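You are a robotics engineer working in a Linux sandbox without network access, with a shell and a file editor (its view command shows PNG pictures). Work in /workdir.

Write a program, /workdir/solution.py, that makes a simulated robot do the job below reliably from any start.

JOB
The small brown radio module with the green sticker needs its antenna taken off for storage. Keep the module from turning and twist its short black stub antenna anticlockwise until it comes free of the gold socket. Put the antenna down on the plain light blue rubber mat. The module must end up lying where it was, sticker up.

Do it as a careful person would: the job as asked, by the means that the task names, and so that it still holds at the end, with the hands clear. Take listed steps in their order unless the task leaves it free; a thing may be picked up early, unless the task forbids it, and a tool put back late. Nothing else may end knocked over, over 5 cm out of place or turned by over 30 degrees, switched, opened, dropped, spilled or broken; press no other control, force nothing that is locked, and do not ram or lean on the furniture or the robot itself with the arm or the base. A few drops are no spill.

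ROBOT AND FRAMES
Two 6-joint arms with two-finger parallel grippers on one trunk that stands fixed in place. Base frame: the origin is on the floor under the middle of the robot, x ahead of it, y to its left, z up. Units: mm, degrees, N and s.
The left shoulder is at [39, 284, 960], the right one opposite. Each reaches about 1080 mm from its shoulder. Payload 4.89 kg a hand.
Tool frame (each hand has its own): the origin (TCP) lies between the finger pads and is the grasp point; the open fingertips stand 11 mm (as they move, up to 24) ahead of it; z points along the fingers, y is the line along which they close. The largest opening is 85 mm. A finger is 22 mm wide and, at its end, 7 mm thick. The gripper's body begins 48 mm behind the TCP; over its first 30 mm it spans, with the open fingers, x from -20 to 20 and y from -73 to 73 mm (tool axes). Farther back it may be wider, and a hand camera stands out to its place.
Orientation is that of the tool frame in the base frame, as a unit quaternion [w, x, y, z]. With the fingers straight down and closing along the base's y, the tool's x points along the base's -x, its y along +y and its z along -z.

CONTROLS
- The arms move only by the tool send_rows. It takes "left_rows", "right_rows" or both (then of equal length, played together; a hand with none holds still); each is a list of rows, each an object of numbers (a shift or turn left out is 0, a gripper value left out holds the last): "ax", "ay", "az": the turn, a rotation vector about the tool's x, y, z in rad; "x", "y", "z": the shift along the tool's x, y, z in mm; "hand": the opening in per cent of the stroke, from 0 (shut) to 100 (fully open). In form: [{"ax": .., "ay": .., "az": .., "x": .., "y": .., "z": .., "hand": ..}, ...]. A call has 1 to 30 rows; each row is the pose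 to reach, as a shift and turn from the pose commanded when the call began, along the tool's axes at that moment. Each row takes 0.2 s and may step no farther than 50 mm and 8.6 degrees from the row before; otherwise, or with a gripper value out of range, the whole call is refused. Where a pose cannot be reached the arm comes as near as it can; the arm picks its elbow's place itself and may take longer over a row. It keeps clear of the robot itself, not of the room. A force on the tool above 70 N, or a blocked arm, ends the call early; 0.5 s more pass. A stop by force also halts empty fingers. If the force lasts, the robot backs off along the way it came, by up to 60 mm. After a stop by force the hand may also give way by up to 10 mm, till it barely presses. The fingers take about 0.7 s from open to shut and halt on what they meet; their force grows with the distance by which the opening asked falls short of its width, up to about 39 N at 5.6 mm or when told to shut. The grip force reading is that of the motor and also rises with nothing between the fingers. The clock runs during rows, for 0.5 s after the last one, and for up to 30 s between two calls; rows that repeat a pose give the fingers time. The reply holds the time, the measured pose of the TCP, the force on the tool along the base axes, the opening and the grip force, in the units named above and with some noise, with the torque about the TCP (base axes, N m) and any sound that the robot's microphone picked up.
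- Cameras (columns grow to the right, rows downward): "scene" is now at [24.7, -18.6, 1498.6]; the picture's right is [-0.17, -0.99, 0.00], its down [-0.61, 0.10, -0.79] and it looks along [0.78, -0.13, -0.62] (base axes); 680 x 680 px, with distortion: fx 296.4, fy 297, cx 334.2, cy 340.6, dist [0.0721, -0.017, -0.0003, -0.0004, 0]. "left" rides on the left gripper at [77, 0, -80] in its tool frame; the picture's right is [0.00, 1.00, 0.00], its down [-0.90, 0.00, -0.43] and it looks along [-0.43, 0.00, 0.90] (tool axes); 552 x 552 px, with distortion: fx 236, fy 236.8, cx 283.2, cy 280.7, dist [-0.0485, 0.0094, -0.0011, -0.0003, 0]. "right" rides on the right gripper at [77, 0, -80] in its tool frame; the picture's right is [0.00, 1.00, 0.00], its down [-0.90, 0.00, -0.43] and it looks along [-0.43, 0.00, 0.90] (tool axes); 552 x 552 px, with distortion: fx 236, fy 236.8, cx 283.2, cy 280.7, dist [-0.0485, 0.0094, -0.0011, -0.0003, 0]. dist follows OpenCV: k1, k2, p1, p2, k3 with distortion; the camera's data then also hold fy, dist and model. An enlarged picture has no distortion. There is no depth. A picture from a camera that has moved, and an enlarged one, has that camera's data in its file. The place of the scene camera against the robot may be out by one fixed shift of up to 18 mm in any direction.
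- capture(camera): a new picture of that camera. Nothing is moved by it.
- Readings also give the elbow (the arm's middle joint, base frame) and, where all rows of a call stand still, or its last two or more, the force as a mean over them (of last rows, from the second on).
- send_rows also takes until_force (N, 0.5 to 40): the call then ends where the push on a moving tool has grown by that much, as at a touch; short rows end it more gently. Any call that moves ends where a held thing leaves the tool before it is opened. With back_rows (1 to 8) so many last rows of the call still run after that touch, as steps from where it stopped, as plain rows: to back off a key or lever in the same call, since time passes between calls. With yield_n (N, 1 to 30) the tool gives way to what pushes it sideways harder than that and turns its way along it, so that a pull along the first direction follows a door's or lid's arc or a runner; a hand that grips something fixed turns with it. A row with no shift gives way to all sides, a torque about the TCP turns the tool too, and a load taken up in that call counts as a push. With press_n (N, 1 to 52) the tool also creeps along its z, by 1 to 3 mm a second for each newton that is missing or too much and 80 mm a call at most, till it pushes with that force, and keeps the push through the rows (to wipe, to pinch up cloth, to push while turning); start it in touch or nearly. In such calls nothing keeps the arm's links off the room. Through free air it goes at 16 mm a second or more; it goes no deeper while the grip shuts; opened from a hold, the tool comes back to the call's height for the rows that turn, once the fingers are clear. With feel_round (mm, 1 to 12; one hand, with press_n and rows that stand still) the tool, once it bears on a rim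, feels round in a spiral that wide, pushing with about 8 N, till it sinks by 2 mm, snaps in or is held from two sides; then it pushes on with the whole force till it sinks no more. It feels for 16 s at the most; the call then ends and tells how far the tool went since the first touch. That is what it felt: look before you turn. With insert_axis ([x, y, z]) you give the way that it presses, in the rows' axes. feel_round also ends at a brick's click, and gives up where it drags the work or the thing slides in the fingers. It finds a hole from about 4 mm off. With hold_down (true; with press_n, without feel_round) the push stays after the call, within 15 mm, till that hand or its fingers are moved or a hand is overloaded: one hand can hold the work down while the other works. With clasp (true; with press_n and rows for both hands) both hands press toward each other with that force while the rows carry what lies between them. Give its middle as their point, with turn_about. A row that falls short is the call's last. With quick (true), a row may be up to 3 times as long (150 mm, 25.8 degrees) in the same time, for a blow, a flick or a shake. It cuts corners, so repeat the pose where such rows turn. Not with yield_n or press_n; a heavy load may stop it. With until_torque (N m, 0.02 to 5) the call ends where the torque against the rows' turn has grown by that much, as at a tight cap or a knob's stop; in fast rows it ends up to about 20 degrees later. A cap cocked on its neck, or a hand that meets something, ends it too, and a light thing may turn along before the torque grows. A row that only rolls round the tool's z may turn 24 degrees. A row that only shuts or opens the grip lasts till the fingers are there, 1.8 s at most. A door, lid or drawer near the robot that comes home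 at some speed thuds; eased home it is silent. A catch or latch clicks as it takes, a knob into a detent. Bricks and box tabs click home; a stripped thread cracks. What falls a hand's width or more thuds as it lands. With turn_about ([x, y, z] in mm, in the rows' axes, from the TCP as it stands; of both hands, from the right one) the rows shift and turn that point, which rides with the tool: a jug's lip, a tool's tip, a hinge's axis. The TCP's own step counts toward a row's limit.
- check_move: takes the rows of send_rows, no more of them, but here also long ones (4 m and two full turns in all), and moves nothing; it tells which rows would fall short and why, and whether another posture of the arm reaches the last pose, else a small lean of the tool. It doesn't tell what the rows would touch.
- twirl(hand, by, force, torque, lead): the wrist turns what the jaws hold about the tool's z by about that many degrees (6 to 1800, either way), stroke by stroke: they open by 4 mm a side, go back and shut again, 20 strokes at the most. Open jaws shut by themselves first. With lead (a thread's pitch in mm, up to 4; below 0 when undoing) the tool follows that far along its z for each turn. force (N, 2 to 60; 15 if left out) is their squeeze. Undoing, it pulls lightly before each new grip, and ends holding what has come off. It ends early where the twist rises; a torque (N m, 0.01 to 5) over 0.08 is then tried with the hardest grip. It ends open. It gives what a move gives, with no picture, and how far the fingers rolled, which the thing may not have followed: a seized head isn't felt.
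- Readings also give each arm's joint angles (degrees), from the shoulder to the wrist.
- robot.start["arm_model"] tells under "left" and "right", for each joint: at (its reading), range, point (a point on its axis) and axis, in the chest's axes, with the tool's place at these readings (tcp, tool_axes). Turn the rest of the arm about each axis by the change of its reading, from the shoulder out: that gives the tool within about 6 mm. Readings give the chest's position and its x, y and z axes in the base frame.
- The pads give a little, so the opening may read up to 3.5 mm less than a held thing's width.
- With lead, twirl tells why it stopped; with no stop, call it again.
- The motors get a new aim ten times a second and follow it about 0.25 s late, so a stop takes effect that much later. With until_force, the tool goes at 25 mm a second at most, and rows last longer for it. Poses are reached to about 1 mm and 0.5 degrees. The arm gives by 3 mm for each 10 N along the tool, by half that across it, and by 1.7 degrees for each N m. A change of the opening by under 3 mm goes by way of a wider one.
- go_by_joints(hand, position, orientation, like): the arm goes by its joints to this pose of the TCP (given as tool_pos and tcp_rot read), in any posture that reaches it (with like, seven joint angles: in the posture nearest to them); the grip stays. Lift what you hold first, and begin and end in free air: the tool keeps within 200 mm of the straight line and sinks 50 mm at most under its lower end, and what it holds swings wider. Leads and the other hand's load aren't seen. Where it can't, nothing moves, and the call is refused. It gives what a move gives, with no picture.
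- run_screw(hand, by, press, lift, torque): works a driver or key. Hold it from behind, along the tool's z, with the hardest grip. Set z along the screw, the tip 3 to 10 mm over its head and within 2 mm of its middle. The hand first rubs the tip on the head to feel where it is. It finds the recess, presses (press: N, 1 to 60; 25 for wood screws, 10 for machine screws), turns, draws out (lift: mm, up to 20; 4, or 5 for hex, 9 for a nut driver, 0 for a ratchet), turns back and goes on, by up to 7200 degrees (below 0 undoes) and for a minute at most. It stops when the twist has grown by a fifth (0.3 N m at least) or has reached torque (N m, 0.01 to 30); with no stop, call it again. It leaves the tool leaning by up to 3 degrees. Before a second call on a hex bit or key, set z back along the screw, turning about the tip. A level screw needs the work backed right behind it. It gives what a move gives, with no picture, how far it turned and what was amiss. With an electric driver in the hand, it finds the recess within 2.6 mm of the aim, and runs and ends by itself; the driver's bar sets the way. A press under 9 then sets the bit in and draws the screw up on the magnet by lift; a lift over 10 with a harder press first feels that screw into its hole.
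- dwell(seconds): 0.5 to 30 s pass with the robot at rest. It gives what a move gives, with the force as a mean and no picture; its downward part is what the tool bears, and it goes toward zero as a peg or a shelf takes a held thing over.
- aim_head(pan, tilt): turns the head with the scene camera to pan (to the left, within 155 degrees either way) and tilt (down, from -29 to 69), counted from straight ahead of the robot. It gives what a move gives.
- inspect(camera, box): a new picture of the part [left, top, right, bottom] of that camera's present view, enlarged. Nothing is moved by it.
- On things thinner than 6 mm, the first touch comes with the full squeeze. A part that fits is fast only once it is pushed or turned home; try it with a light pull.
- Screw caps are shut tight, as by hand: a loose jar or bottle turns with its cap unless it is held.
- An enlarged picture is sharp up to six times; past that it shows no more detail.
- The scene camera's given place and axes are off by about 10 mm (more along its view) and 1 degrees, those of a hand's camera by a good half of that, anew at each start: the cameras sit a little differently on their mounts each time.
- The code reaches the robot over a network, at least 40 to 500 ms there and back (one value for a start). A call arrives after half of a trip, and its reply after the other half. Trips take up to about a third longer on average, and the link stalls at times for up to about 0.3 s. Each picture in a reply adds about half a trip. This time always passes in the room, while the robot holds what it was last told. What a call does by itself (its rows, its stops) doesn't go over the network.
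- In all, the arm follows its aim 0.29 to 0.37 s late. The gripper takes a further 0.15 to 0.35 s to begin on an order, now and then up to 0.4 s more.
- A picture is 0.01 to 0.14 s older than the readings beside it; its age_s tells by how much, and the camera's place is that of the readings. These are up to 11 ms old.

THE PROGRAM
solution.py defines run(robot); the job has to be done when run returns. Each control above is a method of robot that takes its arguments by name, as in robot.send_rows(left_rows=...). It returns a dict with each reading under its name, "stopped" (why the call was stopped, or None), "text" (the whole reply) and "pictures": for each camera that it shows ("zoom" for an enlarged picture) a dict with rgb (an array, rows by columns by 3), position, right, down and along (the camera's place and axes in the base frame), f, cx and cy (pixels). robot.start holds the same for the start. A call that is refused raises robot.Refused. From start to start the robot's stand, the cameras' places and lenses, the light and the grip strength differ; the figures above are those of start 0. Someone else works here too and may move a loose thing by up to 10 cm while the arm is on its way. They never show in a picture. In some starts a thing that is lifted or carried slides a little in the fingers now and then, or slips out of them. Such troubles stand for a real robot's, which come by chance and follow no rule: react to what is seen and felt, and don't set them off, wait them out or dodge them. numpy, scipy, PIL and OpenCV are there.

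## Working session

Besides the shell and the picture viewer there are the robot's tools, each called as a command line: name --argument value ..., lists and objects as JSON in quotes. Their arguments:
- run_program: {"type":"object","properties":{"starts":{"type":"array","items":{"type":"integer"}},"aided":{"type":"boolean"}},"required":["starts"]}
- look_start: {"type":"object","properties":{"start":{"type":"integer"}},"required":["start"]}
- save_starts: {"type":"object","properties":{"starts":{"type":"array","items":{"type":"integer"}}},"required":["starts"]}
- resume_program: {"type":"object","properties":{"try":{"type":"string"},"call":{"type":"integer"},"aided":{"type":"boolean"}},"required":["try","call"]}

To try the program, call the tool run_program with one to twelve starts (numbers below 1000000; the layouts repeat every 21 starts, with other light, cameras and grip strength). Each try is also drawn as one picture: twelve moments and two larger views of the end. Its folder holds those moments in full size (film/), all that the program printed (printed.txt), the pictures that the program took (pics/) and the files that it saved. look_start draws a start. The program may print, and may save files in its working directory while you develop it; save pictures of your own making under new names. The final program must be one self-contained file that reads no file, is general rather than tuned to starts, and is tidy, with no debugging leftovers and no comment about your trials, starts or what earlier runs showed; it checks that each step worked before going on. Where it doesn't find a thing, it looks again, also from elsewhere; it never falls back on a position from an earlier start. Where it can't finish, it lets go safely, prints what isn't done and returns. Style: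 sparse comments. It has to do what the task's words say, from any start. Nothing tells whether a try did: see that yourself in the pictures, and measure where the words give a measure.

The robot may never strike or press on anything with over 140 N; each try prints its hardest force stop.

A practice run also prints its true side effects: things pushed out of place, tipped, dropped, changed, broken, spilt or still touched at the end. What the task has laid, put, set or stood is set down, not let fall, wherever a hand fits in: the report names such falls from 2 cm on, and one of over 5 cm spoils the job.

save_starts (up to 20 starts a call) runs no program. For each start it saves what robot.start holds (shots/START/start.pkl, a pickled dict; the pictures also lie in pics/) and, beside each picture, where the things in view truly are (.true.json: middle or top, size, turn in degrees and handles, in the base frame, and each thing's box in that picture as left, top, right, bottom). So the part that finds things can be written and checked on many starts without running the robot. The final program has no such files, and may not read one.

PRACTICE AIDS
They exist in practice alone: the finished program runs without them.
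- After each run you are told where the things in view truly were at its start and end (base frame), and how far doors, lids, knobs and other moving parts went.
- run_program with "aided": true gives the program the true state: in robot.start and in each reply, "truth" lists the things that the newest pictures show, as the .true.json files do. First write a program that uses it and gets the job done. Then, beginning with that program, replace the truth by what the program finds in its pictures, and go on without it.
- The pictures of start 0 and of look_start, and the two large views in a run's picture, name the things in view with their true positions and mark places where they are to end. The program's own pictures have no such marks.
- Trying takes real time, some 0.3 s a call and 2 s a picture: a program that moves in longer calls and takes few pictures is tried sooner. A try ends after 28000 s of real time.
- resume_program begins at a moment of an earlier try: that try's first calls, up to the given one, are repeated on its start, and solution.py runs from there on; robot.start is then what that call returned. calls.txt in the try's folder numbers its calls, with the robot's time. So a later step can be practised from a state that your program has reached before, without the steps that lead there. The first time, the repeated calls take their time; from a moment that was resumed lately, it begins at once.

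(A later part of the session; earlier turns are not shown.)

```bash
cd /workdir && sed -n 330,900p solution.py
```

```text
            best = scores.max(), tuple(found)
    return best[1]


def room_on(mat, middle, direction):
    """How far inside the mat's edges an antenna lies."""
    extent = np.abs((middle - mat[0]) @ mat[1]) + np.abs(direction @ mat[1]) * ANTENNA_LENGTH / 2
    return float(np.min(MAT_SIZE / 2 - extent[:2]))


class Rig:
    """The robot, the poses last asked of its hands, and their cameras."""

    def __init__(self, robot):
        self.robot, self.now = robot, robot.start
        self.model = robot.start["arm_model"]
        self.aim = {hand: self.pose(hand) for hand in SIDE}
        self.error = {camera: np.zeros(6) for camera in (*SIDE, "scene")}
        self.lens = {}
        for hand, (position, axes) in self.aim.items():
            self.lens[hand] = carried(robot.start["pictures"][hand], -axes.T @ position, axes.T)

    def pose(self, hand):
        w, x, y, z = self.now[hand + "_tcp_rot"]
        return np.array(self.now[hand + "_tool_pos"], float), Rotation.from_quat([x, y, z, w]).as_matrix()

    def width(self, hand):
        return self.now[hand + "_width"]

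    def outward(self, hand, point):
        return bearing(point - self.model[hand]["point"][0])

    def wrist_roll(self, hand, way):
        """The largest angle of the last joint along a way that begins at the present pose."""
        points, joint_axes = np.array(self.model[hand]["point"]), np.array(self.model[hand]["axis"])
        offset, length = (points[-1] - points[0]) @ joint_axes[1], distance(points[-1], self.model[hand]["tcp"])
        angles = []
        for pose in way:
            wrist = (drawn_back(pose, length)[0] - points[0])[:2]
            swing = math.degrees(math.acos(offset / max(np.linalg.norm(wrist), abs(offset))))
            angles.append(math.atan2(*(heading(bearing(wrist) + swing) @ pose[1])[:2]))
        now = self.now[hand + "_joint angles"][-1] * (joint_axes[-1] @ self.model[hand]["tool_axes"][2])
        return np.abs(now + np.degrees(np.unwrap(angles) - angles[0])).max()

    def route(self, hand, poses, step, sweep):
        """Poses on the way through the given ones; the wrist rolls the way that keeps it off its stops."""
        way = [self.aim[hand]]
        for goal, axes in poses:
            position, (tilt, roll), (end_tilt, end_roll) = way[-1][0], tilt_and_roll(way[-1][1]), tilt_and_roll(axes)
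            ways = []
            for rolled in (end_roll - roll) % 360 - np.array([0, 360]):
                angle = math.hypot(rolled, 1.3 * math.degrees(distance(tilt, end_tilt)))
                count = math.ceil(max(distance(position, goal) / step, angle / sweep, 1))
                ways.append(way + [(position + t * (goal - position),
                                    tool_axes(tilt + t * (end_tilt - tilt), roll + t * rolled))
                                   for t in np.arange(1, count + 1) / count])
            way = min(ways, key=lambda w: (max(self.wrist_roll(hand, w), 180), len(w)))
        return way

    def rows(self, hand, way):
        position, axes = self.aim[hand]
        rows, last = [], np.zeros(3)
        for goal, goal_axes in way:
            vector = turn_between(axes, goal_axes)
            if distance(vector, last) > math.pi:  # keep on turning past half a turn
                vector = vector - 2 * math.pi * unit(vector)
            rows.append(dict(zip(("x", "y", "z", "ax", "ay", "az"), np.r_[(goal - position) @ axes, vector].tolist())))
            last = vector
        return rows

    def reaches(self, hand, *poses):
        way = self.route(hand, poses, 300, 40)
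        if self.wrist_roll(hand, way) > self.model[hand]["range"][-1][1] - 2:
            return False
        try:
            reply = self.robot.check_move(**{hand + "_rows": self.rows(hand, way[1:])})
        except self.robot.Refused:
            return False
        return "every row is in reach" in reply["text"]

    def move(self, hand, *poses, step=35, sweep=7, rest=1, **options):
        """Go through the poses; tells whether the hand got there without being stopped."""
        far = distance(self.aim[hand][0], poses[-1][0]) > 100
        way = self.route(hand, poses, step, sweep)[1:]
        for first in range(0, len(way), 22):
            part = way[first:first + 22] + way[-1:] * (rest if first + 22 >= len(way) else 0)
            self.now = self.robot.send_rows(**{hand + "_rows": self.rows(hand, part)}, **options)
            self.aim[hand] = part[-1]
            position, axes = self.pose(hand)
            if self.now["stopped"] or distance(position, part[-1][0]) > 35 or degrees_between(axes, part[-1][1]) > 5:
                self.aim[hand] = position, axes
                return False
        if far and distance(position, poses[-1][0]) > 1.3:  # rows are relative, so long ways drift
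            self.aim[hand] = position, axes
            return self.move(hand, poses[-1], rest=rest)
        return True

    def go(self, hand, *poses, **options):
        if not self.move(hand, *poses, **options):
            raise Trouble(f"the {hand} hand didn't get where it was sent ({self.now['stopped'] or 'out of reach'})")

    def grip(self, hand, opening):
        """Set the fingers, in per cent of their stroke, and give the width that they come to."""
        self.now = self.robot.send_rows(**{hand + "_rows": [{"hand": opening}] * 3})
        return self.width(hand)

    def force(self, hand):
        return np.array(self.now[hand + "_mean force"], float)

    def true_picture(self, camera):
        return remounted(self.robot.capture(camera=camera)["pictures"][camera], self.error[camera])

    def zoom(self, camera, target, half):
        """An enlarged picture that spans so many mm to each side of the target."""
        if camera in SIDE:
            lens = remounted(carried(self.lens[camera], *self.pose(camera)), self.error[camera])
        else:
            lens = self.true_picture(camera)
        size = min(lens["rgb"].shape[:2]) - 1
        span = int(np.clip(2 * half * lens["f"] / max((target - lens["position"]) @ lens["along"], 1), size / 6, size))
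        left, top = (int(np.clip(c - span / 2, 0, size - span)) for c in project(lens, target))
        return self.robot.inspect(camera=camera, box=[left, top, left + span, top + span])["pictures"]["zoom"]

    def true_zoom(self, camera, target, half):
        return remounted(self.zoom(camera, target, half), self.error[camera])

    def face(self, hand, target, axes, length):
        """Point the hand's camera at the target from that far off, leaning outward if need be."""
        lens = self.lens[hand]
        for lean in (0, 10, 20, 30):
            leant = turn(heading(self.outward(hand, target) - 90) * math.radians(lean)) @ axes
            pose = target - leant @ (lens["position"] + length * lens["along"]), leant
            way = [pose]
            position, now = self.aim[hand]
            if position[2] < pose[0][2] and distance(position[:2], pose[0][:2]) > 80:
                way.insert(0, (np.r_[position[:2], pose[0][2]], now))
            if self.reaches(hand, *way):
                self.go(hand, *way, rest=2)
                return True
        return False

    def stand_aside(self, hand):
        position, axes = self.aim[hand]
        aside = np.array([450, 520 * SIDE[hand], BENCH_GUESS + 300])
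        if distance(position, aside) > 20:
            back = position - 40 * heading(self.outward(hand, position))
            self.go(hand, raised((back, axes), np.clip(BENCH_GUESS + 130 - back[2], 0, 100)),
                    (aside, tool_axes(0 * UP, 180)), step=45)


class Job:
    def __init__(self, robot):
        self.rig = Rig(robot)
        self.bench = BENCH_GUESS
        self.module = self.home = self.mat = None
        self.held = None  # the hand with the loose antenna, and the antenna's middle and axis in its frame
        self.done = set()

    def on_bench(self, point, height=0.0):
        return np.array([point[0], point[1], self.bench + height])

    def bench_views(self, hand):
        """Wide views of the bench with their middles: from the head, then from the hand if one is free."""
        rig = self.rig
        for y in (0, -250, 250, -500, 500):
            centre = self.on_bench([860, y], 3)
            rig.robot.aim_head(pan=bearing(centre), tilt=38)
            yield rig.zoom("scene", centre, 300), centre
        for y in (300, 100, -100) if hand else ():
            centre = self.on_bench([800, y * SIDE[hand]], 3)
            if rig.face(hand, centre, leaning(rig.outward(hand, centre), 75, False), 430):
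                yield rig.true_picture(hand), centre

    def search_mat(self, hand):
        for view, centre in self.bench_views(hand):
            mat = find_mat(view, centre, 300, 0.86)
            if mat:
                self.mat = mat
                return
        raise Trouble("the light blue mat wasn't found")

    def sight_mat(self, hand):
        """Tells whether the hand's camera shows the mat, and takes its pose from there."""
        mat = find_mat(self.rig.true_picture(hand), self.on_bench(self.mat[0], 2), 230, 0.75)
        self.mat = mat or self.mat
        return bool(mat)

    def search_module(self):
        for view, centre in self.bench_views("left"):
            for sticker in find_stickers(view, centre, 300, 1.2)[:2]:
                if self.survey(sticker) or self.survey_anew(sticker):
                    return
        raise Trouble("the module wasn't found")

    def survey(self, target):
        """Measure the module from several sides, which also shows how the left camera is mounted."""
        rig, views, found, pose = self.rig, [], [], None
        for roll, length in ((180, 270), (100, 210), (20, 200), (None, 250)):
            axes = tool_axes(0 * UP, roll) if roll else self.watching(pose)
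            if not rig.face("left", target + 10 * UP, axes, length):
                continue
            view = rig.zoom("left", target + 10 * UP, 60 if pose else 90)
            seen = find_module(view, target, rig.error["left"])
            if not seen:
                return False
            pose, target = seen[0], seen[0][0]
            views.append(view)
            found.append(seen[1])
        if len(views) < 3:
            return False
        pose, error = fit(views, found, pose, rig.error["left"], calibrate=True)
        worst = max(np.median(np.abs(misfit(remounted(v, error), pose, f))) for v, f in zip(views, found))
        if worst > 0.25:
            return False
        self.module, rig.error["left"], self.bench = pose, error, pose[0][2] - BOARD_HEIGHT
        return True

    def survey_anew(self, near):
        """Look round with the left camera for a module that isn't where it was, and measure it there."""
        rig = self.rig
        for _ in range(2):
            near = self.on_bench(near, 3)
            if not rig.face("left", near, tool_axes(0 * UP, 130), 280):
                return False
            stickers = find_stickers(rig.true_zoom("left", near, 200), near, 200, 0.8)
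            if not stickers:
                return False
            near = stickers[0]
            if self.survey(near):
                return True
        return False

    @staticmethod
    def watching(module):
        """Axes of the left hand that show the module from the side and leave room for the right hand."""
        return leaning((bearing(module[1][:, 0]) if module else 0) - 90, 66, False)

    def sight_module(self, antenna=True):
        """The module's pose as the left camera shows it now, if it is near where it was."""
        view = self.rig.zoom("left", self.module[0] + 12 * UP, 58)
        error = self.rig.error["left"]
        pose, _, share = follow(view, self.module, error, antenna)
        if share > 0.5:
            return pose
        seen = find_module(view, self.module[0], error, antenna)
        return seen[0] if seen else None

    def module_stays(self, shift, angle, antenna=True):
        pose = self.sight_module(antenna)
        if pose and distance(pose[0], self.module[0]) < shift and degrees_between(pose[1], self.module[1]) < angle:
            self.module = pose
            return True
        return False

    def pinch(self):
        """Hold the module by its long edges, at the raised end, with the right hand."""
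        rig, (origin, board) = self.rig, self.module
        axes = leaning(bearing(board[:, 0]), 45, False)
        touch = self.on_bench(origin - 24 * board[:, 0]) - axes @ FINGER_CORNER, axes
        hover = raised(drawn_back(touch, 30), 50)
        if not rig.reaches("right", hover, touch):
            raise Trouble("the module is out of the right hand's reach")
        rig.grip("right", 55)
        rig.go("right", hover)
        if not self.module_stays(3, 4):
            return False
        if rig.move("right", raised(touch, 12), step=5, until_force=5):
            rig.move("right", raised(touch, -5), step=2, until_force=3)
            if rig.now["stopped"] and abs(rig.aim["right"][0][2] - touch[0][2]) < 4:
                rig.go("right", raised(rig.aim["right"], 2))
                if self.module_stays(3, 4):
                    rig.grip("right", 0)
                    if self.module_held() and self.module_stays(6, 8):
                        self.home = self.home or (origin, board)
                        return True
        self.release_module()
        return False

    def module_held(self):
        return abs(self.rig.width("right") - BOARD_WIDTH) < 3.5

    def release_module(self):
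        self.rig.grip("right", 55)
        self.rig.go("right", raised(drawn_back(self.rig.aim["right"], 40), 10), step=10)

    def hold_module(self):
        for _ in range(4):
            if self.pinch():
                return
            self.rig.stand_aside("right")
            if not self.survey_anew(self.module[0]):
                self.rig.stand_aside("left")
                self.search_module()
        raise Trouble("the module couldn't be held")

    def around_antenna(self, roll):
        origin, board = self.module
        return origin + board @ (SOCKET + (ANTENNA_TOP + 2) * UP), tool_axes(tilt_to(-board[:, 2]), roll)

    def plan_stroke(self):
        """The rolls between which the left hand can turn the antenna anticlockwise, clear of the right hand."""
        rig, ahead = self.rig, bearing(self.module[1][:, 0])
        stop = rig.outward("left", self.module[0]) + 18  # a stroke must not cross the wrist's stop
        for first in max(ahead, stop) + np.array([5, 20, 35, 50]):
            last = max(ahead + 110, first + 45)
            poses = [self.around_antenna(roll) for roll in (first, first - 4, last)]
            if rig.reaches("left", drawn_back(poses[0], 40), *poses):
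                return first, last
        raise Trouble("the antenna is out of the left hand's reach")

    def straddle_antenna(self, roll):
        """Tells whether the open left fingers came down round the antenna's tip."""
        rig = self.rig
        rig.grip("left", 25)
        for _ in range(3):
            rig.go("left", drawn_back(self.around_antenna(roll), 40), rest=2)
            if self.module_stays(6, 8) and rig.move("left", self.around_antenna(roll), step=5, until_force=4):
                return True
        return False

    def comes_away(self, pose, rest):
        """Pull gently along the antenna: one that still sits on its thread pulls back."""
        rig = self.rig
        for length in (4, 9):
            if not rig.move("left", drawn_back(pose, length), step=2.5, rest=4):
                return False
            if (rig.force("left") - rest) @ pose[1][:, 2] > 1.2:
                return False
        return self.module_held()

    def unscrew(self):
        """Turn the antenna off stroke by stroke; tells whether it came away in the left hand."""
        rig = self.rig
        first, last = self.plan_stroke()
        if not self.straddle_antenna(first):
            return False
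        (position, begin), (_, end) = self.around_antenna(first), self.around_antenna(last)
        for _ in range(30):
            rig.go("left", (position, begin), sweep=22, rest=4)
            rest = rig.force("left")
            if not 4 < rig.grip("left", 0) < 11 or not rig.move("left", (position, end), sweep=14, rest=4):
                return False
            side_load = end[:, :2] @ ((rig.force("left") - rest) @ end[:, :2])
            if self.comes_away((position, end), rest):
                return True
            if rig.width("left") < 4 or not rig.move("left", (position, end), step=2.5) or not self.module_held():
                return False
            rig.grip("left", 19)
            position = position + np.clip(0.12 * side_load, -0.6, 0.6)  # toward the true axis
        raise Trouble("the antenna doesn't come free")

    def take_off(self):
        rig = self.rig
        self.done.discard("off")
        for hand in SIDE:
            rig.stand_aside(hand)
        self.search_module()
        self.hold_module()
        if self.unscrew():
            self.held = "left", (2 + ANTENNA_LENGTH / 2) * UP, UP
            self.done.add("off")
        else:
            rig.grip("left", 25)
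        rig.move("left", drawn_back(rig.aim["left"], 11 if self.held else 35), step=5)
        self.release_module()
        rig.stand_aside("right")

    def holding(self):
        return bool(self.held) and self.rig.width(self.held[0]) > 4

    def laying_pose(self, hold, spot, azimuth):
        """Where the hand is when the antenna, held like that, just meets the surface at the spot."""
        axes = leaning(azimuth, 40, True)
        _, middle, axis = hold
        return spot + antenna_height(axes @ axis) * UP - axes @ middle, axes

    def plan_laying(self, hold, *before):
        """The spot nearest the mat's middle at which the hand can lay the antenna, and its azimuth there."""
        rig, hand, (centre, sides) = self.rig, hold[0], self.mat
        outward, sides = rig.outward(hand, centre), sides[:, :2]
        for azimuth in outward + SIDE[hand] * np.array([20, 35, -20]):
            for share in (0.0, 0.3, 0.6, 1.0):
                slack = MAT_SIZE / 2 - 12 - np.abs(heading(azimuth) @ sides) * ANTENNA_LENGTH / 2
                spot = self.on_bench(centre - share * sides @ (slack * np.sign(heading(outward) @ sides)), 2)
                pose = self.laying_pose(hold, spot, azimuth)
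                beyond = pose[0] + 8 * heading(outward), pose[1]
                if rig.reaches(hand, *before, raised(pose, CARRY_HEIGHT), beyond):
                    return spot, azimuth
        return None

    def set_down(self, pose):
        """Lower the antenna till it touches, let go and draw back; tells whether it was held till then."""
        rig, hand = self.rig, self.held[0]
        if rig.move(hand, raised(pose, 12), step=5, until_force=3):
            rig.move(hand, raised(pose, -18), step=1.5, until_force=1.5)
        kept = self.holding()
        rig.grip(hand, 22)
        self.held = None
        rig.go(hand, raised(drawn_back(rig.aim[hand], 30), 20), step=10)
        return kept

    def carry(self, spot, azimuth):
        """Bring the antenna over the spot, low above the bench; tells whether it is still held."""
        over = raised(self.laying_pose(self.held, spot, azimuth), CARRY_HEIGHT)
        arrived = self.rig.move(self.held[0], over, step=20, sweep=5)
        if self.holding() and not arrived:
            raise Trouble("the hand was stopped on its way with the antenna")
        return self.holding()

    def approach_mat(self):
        """Carry the antenna to where the hand's camera shows the mat as it lies now."""
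        rig, hand = self.rig, self.held[0]
        for _ in range(2):
            centre = self.on_bench(self.mat[0], 2)
            _, azimuth = self.plan_laying(self.held) or (None, rig.outward(hand, centre) + 20 * SIDE[hand])
            for short in (90, 140, 190):
                spot = centre - short * heading(azimuth)
                if rig.reaches(hand, raised(self.laying_pose(self.held, spot, azimuth), CARRY_HEIGHT)):
                    if not self.carry(spot, azimuth):
                        return False
                    if self.sight_mat(hand):
                        return True
            self.search_mat(None)
        raise Trouble("the mat isn't to be seen from the hand")

    def lay_aside(self):
        """Set the antenna down in the free space from which the right hand came to the module."""
        spot = self.on_bench(self.home[0] - 90 * self.home[1][:, 0])
        azimuth = self.rig.outward(self.held[0], spot) + 30 * SIDE[self.held[0]]
        if self.carry(spot, azimuth):
            self.set_down(self.laying_pose(self.held, spot, azimuth))

    def lay_on_mat(self):
        """Tells whether the antenna was set down on the mat, rather than left or lost on the way."""
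        if not self.approach_mat():
            return False
        plan = self.plan_laying(self.held)
        if not plan:
            self.lay_aside()
            return False
        return self.carry(*plan) and self.set_down(self.laying_pose(self.held, *plan))

    def search_antenna(self, near):
        """The loose antenna's middle and axis from two views side by side."""
        rig = self.rig
        rig.grip("left", 100)
        places = [near, self.mat[0], (self.mat[0] + self.home[0]) / 2, self.home[0]]
        places += [near + 140 * heading(a) for a in (180, 90, -90)]
        for swing, place in itertools.product((22, 60), map(self.on_bench, places)):
            azimuth = rig.outward("left", place) + swing
            views = [rig.true_zoom("left", place, 140) for aside in (-50, 50)
                     if rig.face("left", place + aside * heading(azimuth + 90), leaning(azimuth, 50, True), 245)]
            found = len(views) == 2 and find_antenna(views, place, 160)
            if found:
                return found
        raise Trouble("the antenna was lost from sight")

    def grasps(self, middle, axis, shift):
        """Hands and poses that close across the antenna: at its tip if it stands, else so far from its middle."""
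        if axis[2] < -0.7:
            for slope, hand in itertools.product((90, 75, 60), SIDE):
                axes = leaning(self.rig.outward(hand, middle) + 45 * SIDE[hand], slope, True)
                yield hand, (middle - (ANTENNA_LENGTH / 2 - 11) * axis - 13 * axes[:, 2], axes)
            return
        corner = middle + shift * axis - ANTENNA_RADIUS * UP
        for slope, hand, sense, skew in itertools.product((55, 70, 88), SIDE, (1, -1), (0, 12, -12)):
            if slope > 80 or sense * axis @ heading(self.rig.outward(hand, middle)) > 0:
                axes = leaning(bearing(sense * axis) + skew, slope, True)
                yield hand, (corner - axes @ (FINGER_CORNER * [-1, 1, 1]), axes)

    def choose_grasp(self, middle, axis, shift):
        """A grasp in reach, if possible by a hand that can also bring the antenna to the mat."""
        choice = None
        for hand, grasp in self.grasps(middle, axis, shift):
            if self.rig.reaches(hand, raised(grasp, 70), raised(grasp, -4)):
                if self.plan_laying((hand, (middle - grasp[0]) @ grasp[1], axis @ grasp[1]), raised(grasp, 70)):
                    return hand, grasp
                choice = choice or (hand, grasp)
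        if not choice:
            raise Trouble("the antenna is out of reach")
        return choice

    def pick_up(self, middle, axis, shift):
        rig = self.rig
        hand, grasp = self.choose_grasp(middle, axis, shift)
        if hand == "right":
            rig.stand_aside("left")
        opening = 16 + 40 * abs(float(axis @ grasp[1][:, 1]))
        rig.grip(hand, opening)
        rig.go(hand, raised(grasp, 70))
        if rig.move(hand, raised(grasp, 14), step=5, until_force=4):
            rig.move(hand, raised(grasp, -4), step=1.5, until_force=2)
        rig.go(hand, raised(rig.aim[hand], 1.5))
        position, axes = rig.aim[hand]
        if position[2] < grasp[0][2] + 5 and 4 < rig.grip(hand, 0) < 11:
            self.held = hand, (middle - position) @ axes, axis @ axes
        else:
            rig.grip(hand, opening)
        rig.move(hand, raised(rig.aim[hand], CARRY_HEIGHT), step=10)
        return hand

    def on_socket(self, middle):
        """The antenna stands where the socket was, or near there and higher than the bench would hold it."""
        off = distance(middle, drawn_back(self.around_antenna(0), -2 - ANTENNA_LENGTH / 2)[0])
        return off < 9 or (off < 80 and middle[2] > self.bench + ANTENNA_LENGTH / 2 + 2.5)

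    def bring_antenna(self):
        """Lay the antenna on the mat and see it there; take it up again wherever else it is found."""
        rig, hand, misses = self.rig, "left", 0
        for retries in range(9, -1, -1):
            laid = self.holding() and self.lay_on_mat()
            self.held = None
            near = rig.aim[hand][0] + 30 * rig.aim[hand][1][:, 2]
            if hand == "right":
                rig.stand_aside("right")
            middle, axis = self.search_antenna(near)
            if laid and self.sight_mat("left") and room_on(self.mat, middle, axis) > 2:
                self.done.add("laid")
                return
            if not retries:
                raise Trouble("the antenna couldn't be brought onto the mat")
            if self.on_socket(middle):
                self.take_off()
                hand = "left"
            else:
                self.done.add("off")
                hand = self.pick_up(middle, axis, (0, -20, 20)[misses % 3])
            misses = 0 if self.holding() else misses + 1

    def check_module(self):
        self.module = self.home
        for axes in (self.watching(self.home), tool_axes(0 * UP, 170)):
            if self.rig.face("left", self.home[0], axes, 230) and self.module_stays(20, 15, antenna=False):
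                self.done.add("home")
                return
        raise Trouble("the module isn't to be seen as it lay")

    def work(self):
        for hand in SIDE:
            self.rig.stand_aside(hand)
        self.search_mat("right")
        self.take_off()
        self.bring_antenna()
        self.check_module()
        self.rig.stand_aside("left")

    def let_go(self):
        """Free the module, set down the antenna if it is held, and take the hands away."""
        rig = self.rig
        for hand in ("right", "left"):
            try:
                if self.holding() and self.held[0] == hand:
                    self.lay_aside()
                rig.grip(hand, min(100, rig.width(hand) / 0.85 + 18))
                rig.move(hand, drawn_back(rig.aim[hand], 40), step=10)
                rig.stand_aside(hand)
            except (Trouble, rig.robot.Refused) as trouble:
                print(f"The {hand} hand isn't clear: {trouble}.")


def run(robot):
    job = Job(robot)
    try:
        job.work()
    except (Trouble, robot.Refused) as trouble:
        print(f"Stopped: {trouble}.")
        job.let_go()
    undone = [words for step, words in UNDONE.items() if step not in job.done]
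    print("Not done: " + "; ".join(undone) + "." if undone else "Done.")
```

run_program --starts '[37,38,39,40,41,42,43,44,45,46,47,48]'

```text
start 37: the program ran to its end; ended at 198 s after 111 calls; force stops 0; side effects: none; picture: runs/031_start37/film.png
truly, at the start (base frame, mm): radio module middle [791.0, 130.0, 805.0], turned 0.0 degrees; stub antenna middle [807.0, 121.0, 832.0], turned 0.0 degrees; blue repair board middle [790.0, -350.0, 801.0], turned -90.0 degrees; flux pen middle [876.0, -136.0, 806.0], turned -88.0 degrees; blue heat mat middle [950.0, -135.0, 801.0], turned -90.0 degrees
truly, at the end (base frame, mm): radio module middle [792.0, 128.0, 805.0], turned 0.0 degrees
truly, parts that move: inner whip antenna turns from 0 (shut) to 90 (open) degrees: 87.9 at the start, 87.9 to 87.9 on the way, 87.9 at the end; soldering station switch turns from -12 (shut) to 12 (open) degrees: -12 at the start, -12 to -12 on the way, -12 at the end
Done.

start 38: the program ran to its end; ended at 210 s after 113 calls; force stops 0; side effects: none; picture: runs/031_start38/film.png
truly, at the start (base frame, mm): radio module middle [791.0, 130.0, 805.0], turned 0.0 degrees; blue repair board middle [790.0, -350.0, 801.0], turned -90.0 degrees; flux pen middle [876.0, -136.0, 806.0], turned -88.0 degrees; purple pasted board middle [965.0, -460.0, 801.0], turned -78.0 degrees; stub antenna middle [807.0, 121.0, 832.0], turned 0.0 degrees; soldering iron cord middle [1007.0, -303.0, 807.0]; blue heat mat middle [950.0, -135.0, 801.0], turned -90.0 degrees; TARE key middle [911.0, -653.0, 822.0], slid to -0.0 (shut 0.0, open 2.0); solder reel middle [1045.0, -445.0, 813.0], turned -70.0 degrees; parts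 scale middle [965.0, -615.0, 811.0], turned -90.0 degrees
truly, at the end (base frame, mm): radio module middle [792.0, 129.0, 805.0], turned 1.0 degrees
truly, parts that move: TARE key slides from 0 (shut) to 2 (open) mm: -0 at the start, -0 to -0 on the way, -0 at the end; soldering station switch turns from -12 (shut) to 12 (open) degrees: -12 at the start, -12 to -12 on the way, -12 at the end
Done.

start 39: the program ran to its end; ended at 205 s after 110 calls; force stops 0; side effects: none; picture: runs/031_start39/film.png
truly, at the start (base frame, mm): radio module middle [791.0, 130.0, 805.0], turned 0.0 degrees; blue repair board middle [790.0, -350.0, 801.0], turned -90.0 degrees; stub antenna middle [807.0, 121.0, 832.0], turned 0.0 degrees; flux pen middle [876.0, -136.0, 806.0], turned -88.0 degrees; purple pasted board middle [965.0, -460.0, 801.0], turned -78.0 degrees; soldering iron cord middle [1007.0, -303.0, 807.0]; blue heat mat middle [950.0, -135.0, 801.0], turned -90.0 degrees; solder reel middle [1045.0, -445.0, 813.0], turned -70.0 degrees; TARE key middle [911.0, -653.0, 822.0], slid to -0.0 (shut 0.0, open 2.0)
truly, at the end (base frame, mm): radio module middle [791.0, 130.0, 805.0], turned 0.0 degrees
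truly, parts that move: TARE key slides from 0 (shut) to 2 (open) mm: -0 at the start, -0 to -0 on the way, -0 at the end; fume fan switch turns from -12 (shut) to 12 (open) degrees: -12 at the start, -12 to -12 on the way, -12 at the end; inner whip antenna turns from 0 (shut) to 90 (open) degrees: 87.9 at the start, 87.9 to 87.9 on the way, 87.9 at the end; soldering station switch turns from -12 (shut) to 12 (open) degrees: -12 at the start, -12 to -12 on the way, -12 at the end; yellow pairing button slides from 0 (shut) to 1 (open) mm: -0 at the start, -0 to -0 on the way, -0 at the end
Done.

start 40: the program ran to its end; ended at 183 s after 109 calls; force stops 0; side effects: none; picture: runs/031_start40/film.png
truly, at the start (base frame, mm): radio module middle [791.0, 130.0, 805.0], turned 0.0 degrees; blue repair board middle [790.0, -350.0, 801.0], turned -90.0 degrees; stub antenna middle [807.0, 121.0, 832.0], turned 0.0 degrees; flux pen middle [876.0, -136.0, 806.0], turned -88.0 degrees; blue heat mat middle [950.0, -135.0, 801.0], turned -90.0 degrees; soldering iron cord middle [1007.0, -303.0, 807.0]; purple pasted board middle [965.0, -460.0, 801.0], turned -78.0 degrees; flux brush middle [931.0, -4.0, 806.0], turned -10.0 degrees
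truly, at the end (base frame, mm): radio module middle [791.0, 129.0, 805.0], turned 0.0 degrees
truly, parts that move: soldering station switch turns from -12 (shut) to 12 (open) degrees: -12 at the start, -12 to -12 on the way, -12 at the end
Done.

start 41: the program ran to its end; ended at 242 s after 129 calls; force stops 0; side effects: none; picture: runs/031_start41/film.png
truly, at the start (base frame, mm): radio module middle [791.0, 130.0, 805.0], turned 0.0 degrees; blue repair board middle [790.0, -350.0, 801.0], turned -90.0 degrees; stub antenna middle [807.0, 121.0, 832.0], turned 0.0 degrees; flux pen middle [876.0, -136.0, 806.0], turned -88.0 degrees; purple pasted board middle [965.0, -460.0, 801.0], turned -78.0 degrees; soldering iron cord middle [1007.0, -303.0, 807.0]; blue heat mat middle [950.0, -135.0, 801.0], turned -90.0 degrees
truly, at the end (base frame, mm): radio module middle [792.0, 131.0, 805.0], turned -1.0 degrees
truly, parts that move: inner whip antenna turns from 0 (shut) to 90 (open) degrees: 87.9 at the start, 87.9 to 87.9 on the way, 87.9 at the end; soldering station switch turns from -12 (shut) to 12 (open) degrees: -12 at the start, -12 to -12 on the way, -12 at the end; fume fan switch turns from -12 (shut) to 12 (open) degrees: -12 at the start, -12 to -12 on the way, -12 at the end; yellow pairing button slides from 0 (shut) to 1 (open) mm: -0 at the start, -0 to -0 on the way, -0 at the end
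Done.

start 42: the program ran to its end; ended at 194 s after 113 calls; force stops 0; side effects: none; picture: runs/031_start42/film.png
truly, at the start (base frame, mm): radio module middle [791.0, 80.0, 805.0], turned 0.0 degrees; blue repair board middle [790.0, -400.0, 801.0], turned -90.0 degrees; stub antenna middle [807.0, 71.0, 832.0], turned 0.0 degrees; flux pen middle [876.0, -186.0, 806.0], turned -88.0 degrees; blue heat mat middle [950.0, -185.0, 801.0], turned -90.0 degrees; soldering iron cord middle [1007.0, -353.0, 807.0]; flux brush middle [931.0, -54.0, 806.0], turned -10.0 degrees
truly, at the end (base frame, mm): radio module middle [791.0, 79.0, 805.0], turned 1.0 degrees
truly, parts that move: soldering station switch turns from -12 (shut) to 12 (open) degrees: -12 at the start, -12 to -12 on the way, -12 at the end
Done.

start 43: the program ran to its end; ended at 193 s after 115 calls; force stops 0; side effects: none; picture: runs/031_start43/film.png
truly, at the start (base frame, mm): radio module middle [741.0, 180.0, 805.0], turned 0.0 degrees; stub antenna middle [757.0, 171.0, 832.0], turned 0.0 degrees; blue repair board middle [740.0, -300.0, 801.0], turned -90.0 degrees; flux pen middle [826.0, -86.0, 806.0], turned -88.0 degrees; blue heat mat middle [900.0, -85.0, 801.0], turned -90.0 degrees; coin cell marked B middle [853.0, 564.0, 802.0], turned 30.0 degrees; flux brush middle [881.0, 46.0, 806.0], turned -10.0 degrees; mini USB plug middle [996.0, 374.0, 811.0], turned -178.0 degrees; dark red radio development board middle [998.0, 304.0, 808.0], turned 2.0 degrees; coin cell marked A middle [865.0, 600.0, 802.0], turned 30.0 degrees; soldering iron cord middle [957.0, -253.0, 807.0]; clogged fume filter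 middle [1029.0, -72.0, 882.0], turned -90.0 degrees; black USB lead middle [1047.0, 455.0, 818.0]; purple pasted board middle [915.0, -410.0, 801.0], turned -78.0 degrees; bronze pocket drive middle [970.0, 590.0, 804.0], turned -78.0 degrees; red computer serial wire middle [1074.0, 345.0, 806.0]
truly, at the end (base frame, mm): radio module middle [741.0, 180.0, 805.0], turned 0.0 degrees
truly, parts that move: soldering station switch turns from -12 (shut) to 12 (open) degrees: -12 at the start, -12 to -12 on the way, -12 at the end; yellow pairing button slides from 0 (shut) to 1 (open) mm: -0 at the start, -0 to -0 on the way, -0 at the end
Done.

start 44: the program ran to its end; ended at 200 s after 111 calls; force stops 0; side effects: none; picture: runs/031_start44/film.png
truly, at the start (base frame, mm): radio module middle [791.0, 130.0, 805.0], turned 0.0 degrees; blue repair board middle [790.0, -350.0, 801.0], turned -90.0 degrees; stub antenna middle [807.0, 121.0, 832.0], turned 0.0 degrees; flux pen middle [876.0, -136.0, 806.0], turned -88.0 degrees; purple pasted board middle [965.0, -460.0, 801.0], turned -78.0 degrees; coin cell marked C middle [915.0, 478.0, 802.0], turned 30.0 degrees; soldering iron cord middle [1007.0, -303.0, 807.0]; blue heat mat middle [950.0, -135.0, 801.0], turned -90.0 degrees
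truly, at the end (base frame, mm): radio module middle [791.0, 130.0, 805.0], turned 0.0 degrees
truly, parts that move: fume fan switch turns from -12 (shut) to 12 (open) degrees: -12 at the start, -12 to -12 on the way, -12 at the end; soldering station switch turns from -12 (shut) to 12 (open) degrees: -12 at the start, -12 to -12 on the way, -12 at the end
Done.

start 45: the program ran to its end; ended at 209 s after 116 calls; force stops 0; side effects: none; picture: runs/031_start45/film.png
truly, at the start (base frame, mm): radio module middle [791.0, 80.0, 805.0], turned 0.0 degrees; blue repair board middle [790.0, -400.0, 801.0], turned -90.0 degrees; flux pen middle [876.0, -186.0, 806.0], turned -88.0 degrees; stub antenna middle [807.0, 71.0, 832.0], turned 0.0 degrees; blue heat mat middle [950.0, -185.0, 801.0], turned -90.0 degrees; flux brush middle [931.0, -54.0, 806.0], turned -10.0 degrees; soldering iron cord middle [1007.0, -353.0, 807.0]; coin cell marked C middle [915.0, 428.0, 802.0], turned 30.0 degrees; coin cell marked B middle [903.0, 464.0, 802.0], turned 30.0 degrees; clogged fume filter middle [1079.0, -172.0, 882.0], turned -90.0 degrees
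truly, at the end (base frame, mm): radio module middle [791.0, 79.0, 805.0], turned 0.0 degrees
truly, parts that move: soldering station switch turns from -12 (shut) to 12 (open) degrees: -12 at the start, -12 to -12 on the way, -12 at the end
Done.

start 46: the program ran to its end; ended at 207 s after 112 calls; force stops 0; side effects: none; picture: runs/031_start46/film.png
truly, at the start (base frame, mm): radio module middle [741.0, 180.0, 805.0], turned 0.0 degrees; stub antenna middle [757.0, 171.0, 832.0], turned 0.0 degrees; blue repair board middle [740.0, -300.0, 801.0], turned -90.0 degrees; coin cell marked B middle [853.0, 564.0, 802.0], turned 30.0 degrees; flux pen middle [826.0, -86.0, 806.0], turned -88.0 degrees; coin cell marked A middle [865.0, 600.0, 802.0], turned 30.0 degrees; mini USB plug middle [996.0, 374.0, 811.0], turned -178.0 degrees; dark red radio development board middle [998.0, 304.0, 808.0], turned 2.0 degrees; blue heat mat middle [900.0, -85.0, 801.0], turned -90.0 degrees; bronze pocket drive middle [970.0, 590.0, 804.0], turned -78.0 degrees; soldering iron cord middle [957.0, -253.0, 807.0]; black USB lead middle [1047.0, 455.0, 818.0]; flux brush middle [881.0, 46.0, 806.0], turned -10.0 degrees; red computer serial wire middle [1074.0, 345.0, 806.0]; purple pasted board middle [915.0, -410.0, 801.0], turned -78.0 degrees; white computer serial wire middle [1076.0, 345.0, 806.0]
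truly, at the end (base frame, mm): radio module middle [742.0, 179.0, 805.0], turned 1.0 degrees
truly, parts that move: soldering station switch turns from -12 (shut) to 12 (open) degrees: -12 at the start, -12 to -12 on the way, -12 at the end
Done.

start 47: the program ran to its end; ended at 199 s after 108 calls; force stops 0; side effects: none; picture: runs/031_start47/film.png
truly, at the start (base frame, mm): radio module middle [791.0, 130.0, 805.0], turned 0.0 degrees; blue repair board middle [790.0, -350.0, 801.0], turned -90.0 degrees; stub antenna middle [807.0, 121.0, 832.0], turned 0.0 degrees; flux pen middle [876.0, -136.0, 806.0], turned -88.0 degrees
truly, at the end (base frame, mm): radio module middle [791.0, 131.0, 805.0], turned 1.0 degrees
truly, parts that move: inner whip antenna turns from 0 (shut) to 90 (open) degrees: 87.9 at the start, 87.9 to 87.9 on the way, 87.9 at the end; soldering station switch turns from -12 (shut) to 12 (open) degrees: -12 at the start, -12 to -12 on the way, -12 at the end; yellow pairing button slides from 0 (shut) to 1 (open) mm: -0 at the start, -0 to -0 on the way, -0 at the end
Done.

start 48: the program ran to its end; ended at 224 s after 123 calls; force stops 0; side effects: none; picture: runs/031_start48/film.png
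truly, at the start (base frame, mm): radio module middle [791.0, 80.0, 805.0], turned 0.0 degrees; blue repair board middle [790.0, -400.0, 801.0], turned -90.0 degrees; flux pen middle [876.0, -186.0, 806.0], turned -88.0 degrees; blue heat mat middle [950.0, -185.0, 801.0], turned -90.0 degrees; stub antenna middle [807.0, 71.0, 832.0], turned 0.0 degrees; flux brush middle [931.0, -54.0, 806.0], turned -10.0 degrees; soldering iron cord middle [1007.0, -353.0, 807.0]
truly, at the end (base frame, mm): radio module middle [793.0, 82.0, 805.0], turned -3.0 degrees
truly, parts that move: inner whip antenna turns from 0 (shut) to 90 (open) degrees: 87.9 at the start, 87.9 to 87.9 on the way, 87.9 at the end; inner antenna swivel turns from 0 (shut) to 100 (open) degrees: -0 at the start, -0 to -0 on the way, -0 at the end
Done.
```

```bash
cd /workdir && cat dev/ends.py; python3 dev/ends.py runs/031_start*; ls runs/031_start41 runs/031_start41/pics | head -80; cat runs/031_start41/calls.txt | cut -c1-170
```

```text
import sys,glob,cv2,numpy as np
ims=[]
for d in sys.argv[1:]:
    z=sorted(glob.glob(d+'/pics/*zoom.png'))[-2:]
    im=np.hstack([cv2.resize(cv2.imread(p),(300,300),interpolation=cv2.INTER_AREA) for p in z])
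    cv2.putText(im,d.split('/')[-1],(4,14),0,0.5,(0,255,255),1); ims.append(im)
while len(ims)%3: ims.append(ims[0]*0)
cv2.imwrite('/tmp/ends.png',np.vstack([np.hstack(ims[i:i+3]) for i in range(0,len(ims),3)]))
runs/031_start41:
calls.txt
film
film.png
pics
printed.txt
solution.py

runs/031_start41/pics:
000_left.json
000_left.png
000_right.json
000_right.png
000_scene.json
000_scene.png
006_scene.json
006_scene.png
007_zoom.json
007_zoom.png
009_scene.json
009_scene.png
010_zoom.json
010_zoom.png
015_zoom.json
015_zoom.png
019_zoom.json
019_zoom.png
022_zoom.json
022_zoom.png
026_zoom.json
026_zoom.png
033_zoom.json
033_zoom.png
038_zoom.json
038_zoom.png
041_zoom.json
041_zoom.png
046_zoom.json
046_zoom.png
116_zoom.json
116_zoom.png
120_zoom.json
120_zoom.png
135_left.json
135_left.png
147_zoom.json
147_zoom.png
151_zoom.json
151_zoom.png
152_left.json
152_left.png
156_zoom.json
156_zoom.png
1 2.6 s send_rows
2 4.0 s send_rows
3 6.6 s send_rows
4 8.0 s aim_head
5 8.2 s capture
6 8.7 s inspect
7 10.1 s aim_head
8 10.4 s capture
9 10.9 s inspect
10 11.3 s check_move
11 15.7 s send_rows
12 17.2 s send_rows
13 17.5 s inspect
14 18.1 s check_move
15 21.9 s send_rows
16 22.2 s inspect
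17 22.8 s check_move
18 26.6 s send_rows
19 26.9 s inspect
20 27.5 s check_move
21 31.3 s send_rows
22 31.6 s inspect
23 32.3 s check_move
24 34.4 s send_rows
25 40.0 s send_rows
26 41.4 s send_rows
27 41.7 s inspect
28 45.6 s send_rows
29 48.3 s send_rows
30 49.7 s send_rows
31 50.0 s inspect
32 52.1 s send_rows
33 52.4 s inspect
34 53.0 s check_move
35 55.1 s send_rows
36 59.3 s send_rows
37 59.6 s inspect
38 62.6 s send_rows
39 64.5 s send_rows
40 66.7 s send_rows
41 70.0 s send_rows
42 72.2 s send_rows
43 73.8 s send_rows
44 75.5 s send_rows
45 78.3 s send_rows
46 80.2 s send_rows
47 83.6 s send_rows
48 85.8 s send_rows
49 87.3 s send_rows
50 89.3 s send_rows
51 92.0 s send_rows
52 94.0 s send_rows
53 97.4 s send_rows
54 99.5 s send_rows
55 101.1 s send_rows
56 103.1 s send_rows
57 105.8 s send_rows
58 107.8 s send_rows
59 111.2 s send_rows
60 113.3 s send_rows
61 114.9 s send_rows
62 116.8 s send_rows
63 119.5 s send_rows
64 121.7 s send_rows
65 125.1 s send_rows
66 127.2 s send_rows
67 128.8 s send_rows
68 130.7 s send_rows
69 133.5 s send_rows
70 135.4 s send_rows
71 138.8 s send_rows
72 140.9 s send_rows
73 142.5 s send_rows
74 144.4 s send_rows
75 147.2 s send_rows
76 149.3 s send_rows
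77 152.7 s send_rows
78 154.8 s send_rows
79 157.0 s send_rows
80 158.8 s send_rows
81 160.8 s send_rows
82 162.9 s send_rows
83 167.7 s send_rows
84 169.1 s send_rows
85 169.4 s check_move
86 169.7 s check_move
87 175.3 s send_rows
88 177.9 s send_rows
89 178.2 s check_move
90 180.3 s send_rows
91 180.6 s inspect
92 181.1 s check_move
93 183.0 s send_rows
94 184.6 s send_rows
95 184.8 s inspect
96 186.0 s check_move
97 186.3 s check_move
98 188.8 s send_rows
99 191.4 s send_rows
100 194.9 s send_rows
101 197.8 s send_rows
102 199.2 s send_rows
103 201.1 s send_rows
104 202.9 s send_rows
105 203.2 s check_move
106 203.5 s check_move
107 206.9 s send_rows
108 207.1 s capture
109 207.6 s check_move
110 209.9 s send_rows
111 211.3 s send_rows
112 213.3 s send_rows
113 216.1 s send_rows
114 218.1 s send_rows
115 220.3 s send_rows
116 222.7 s send_rows
117 222.9 s check_move
118 224.9 s send_rows
119 225.4 s inspect
120 225.8 s check_move
121 227.8 s send_rows
122 228.1 s inspect
123 229.5 s capture
124 230.0 s check_move
125 234.7 s send_rows
126 236.3 s send_rows
127 236.6 s inspect
128 241.0 s send_rows
129 242.3 s send_rows
```

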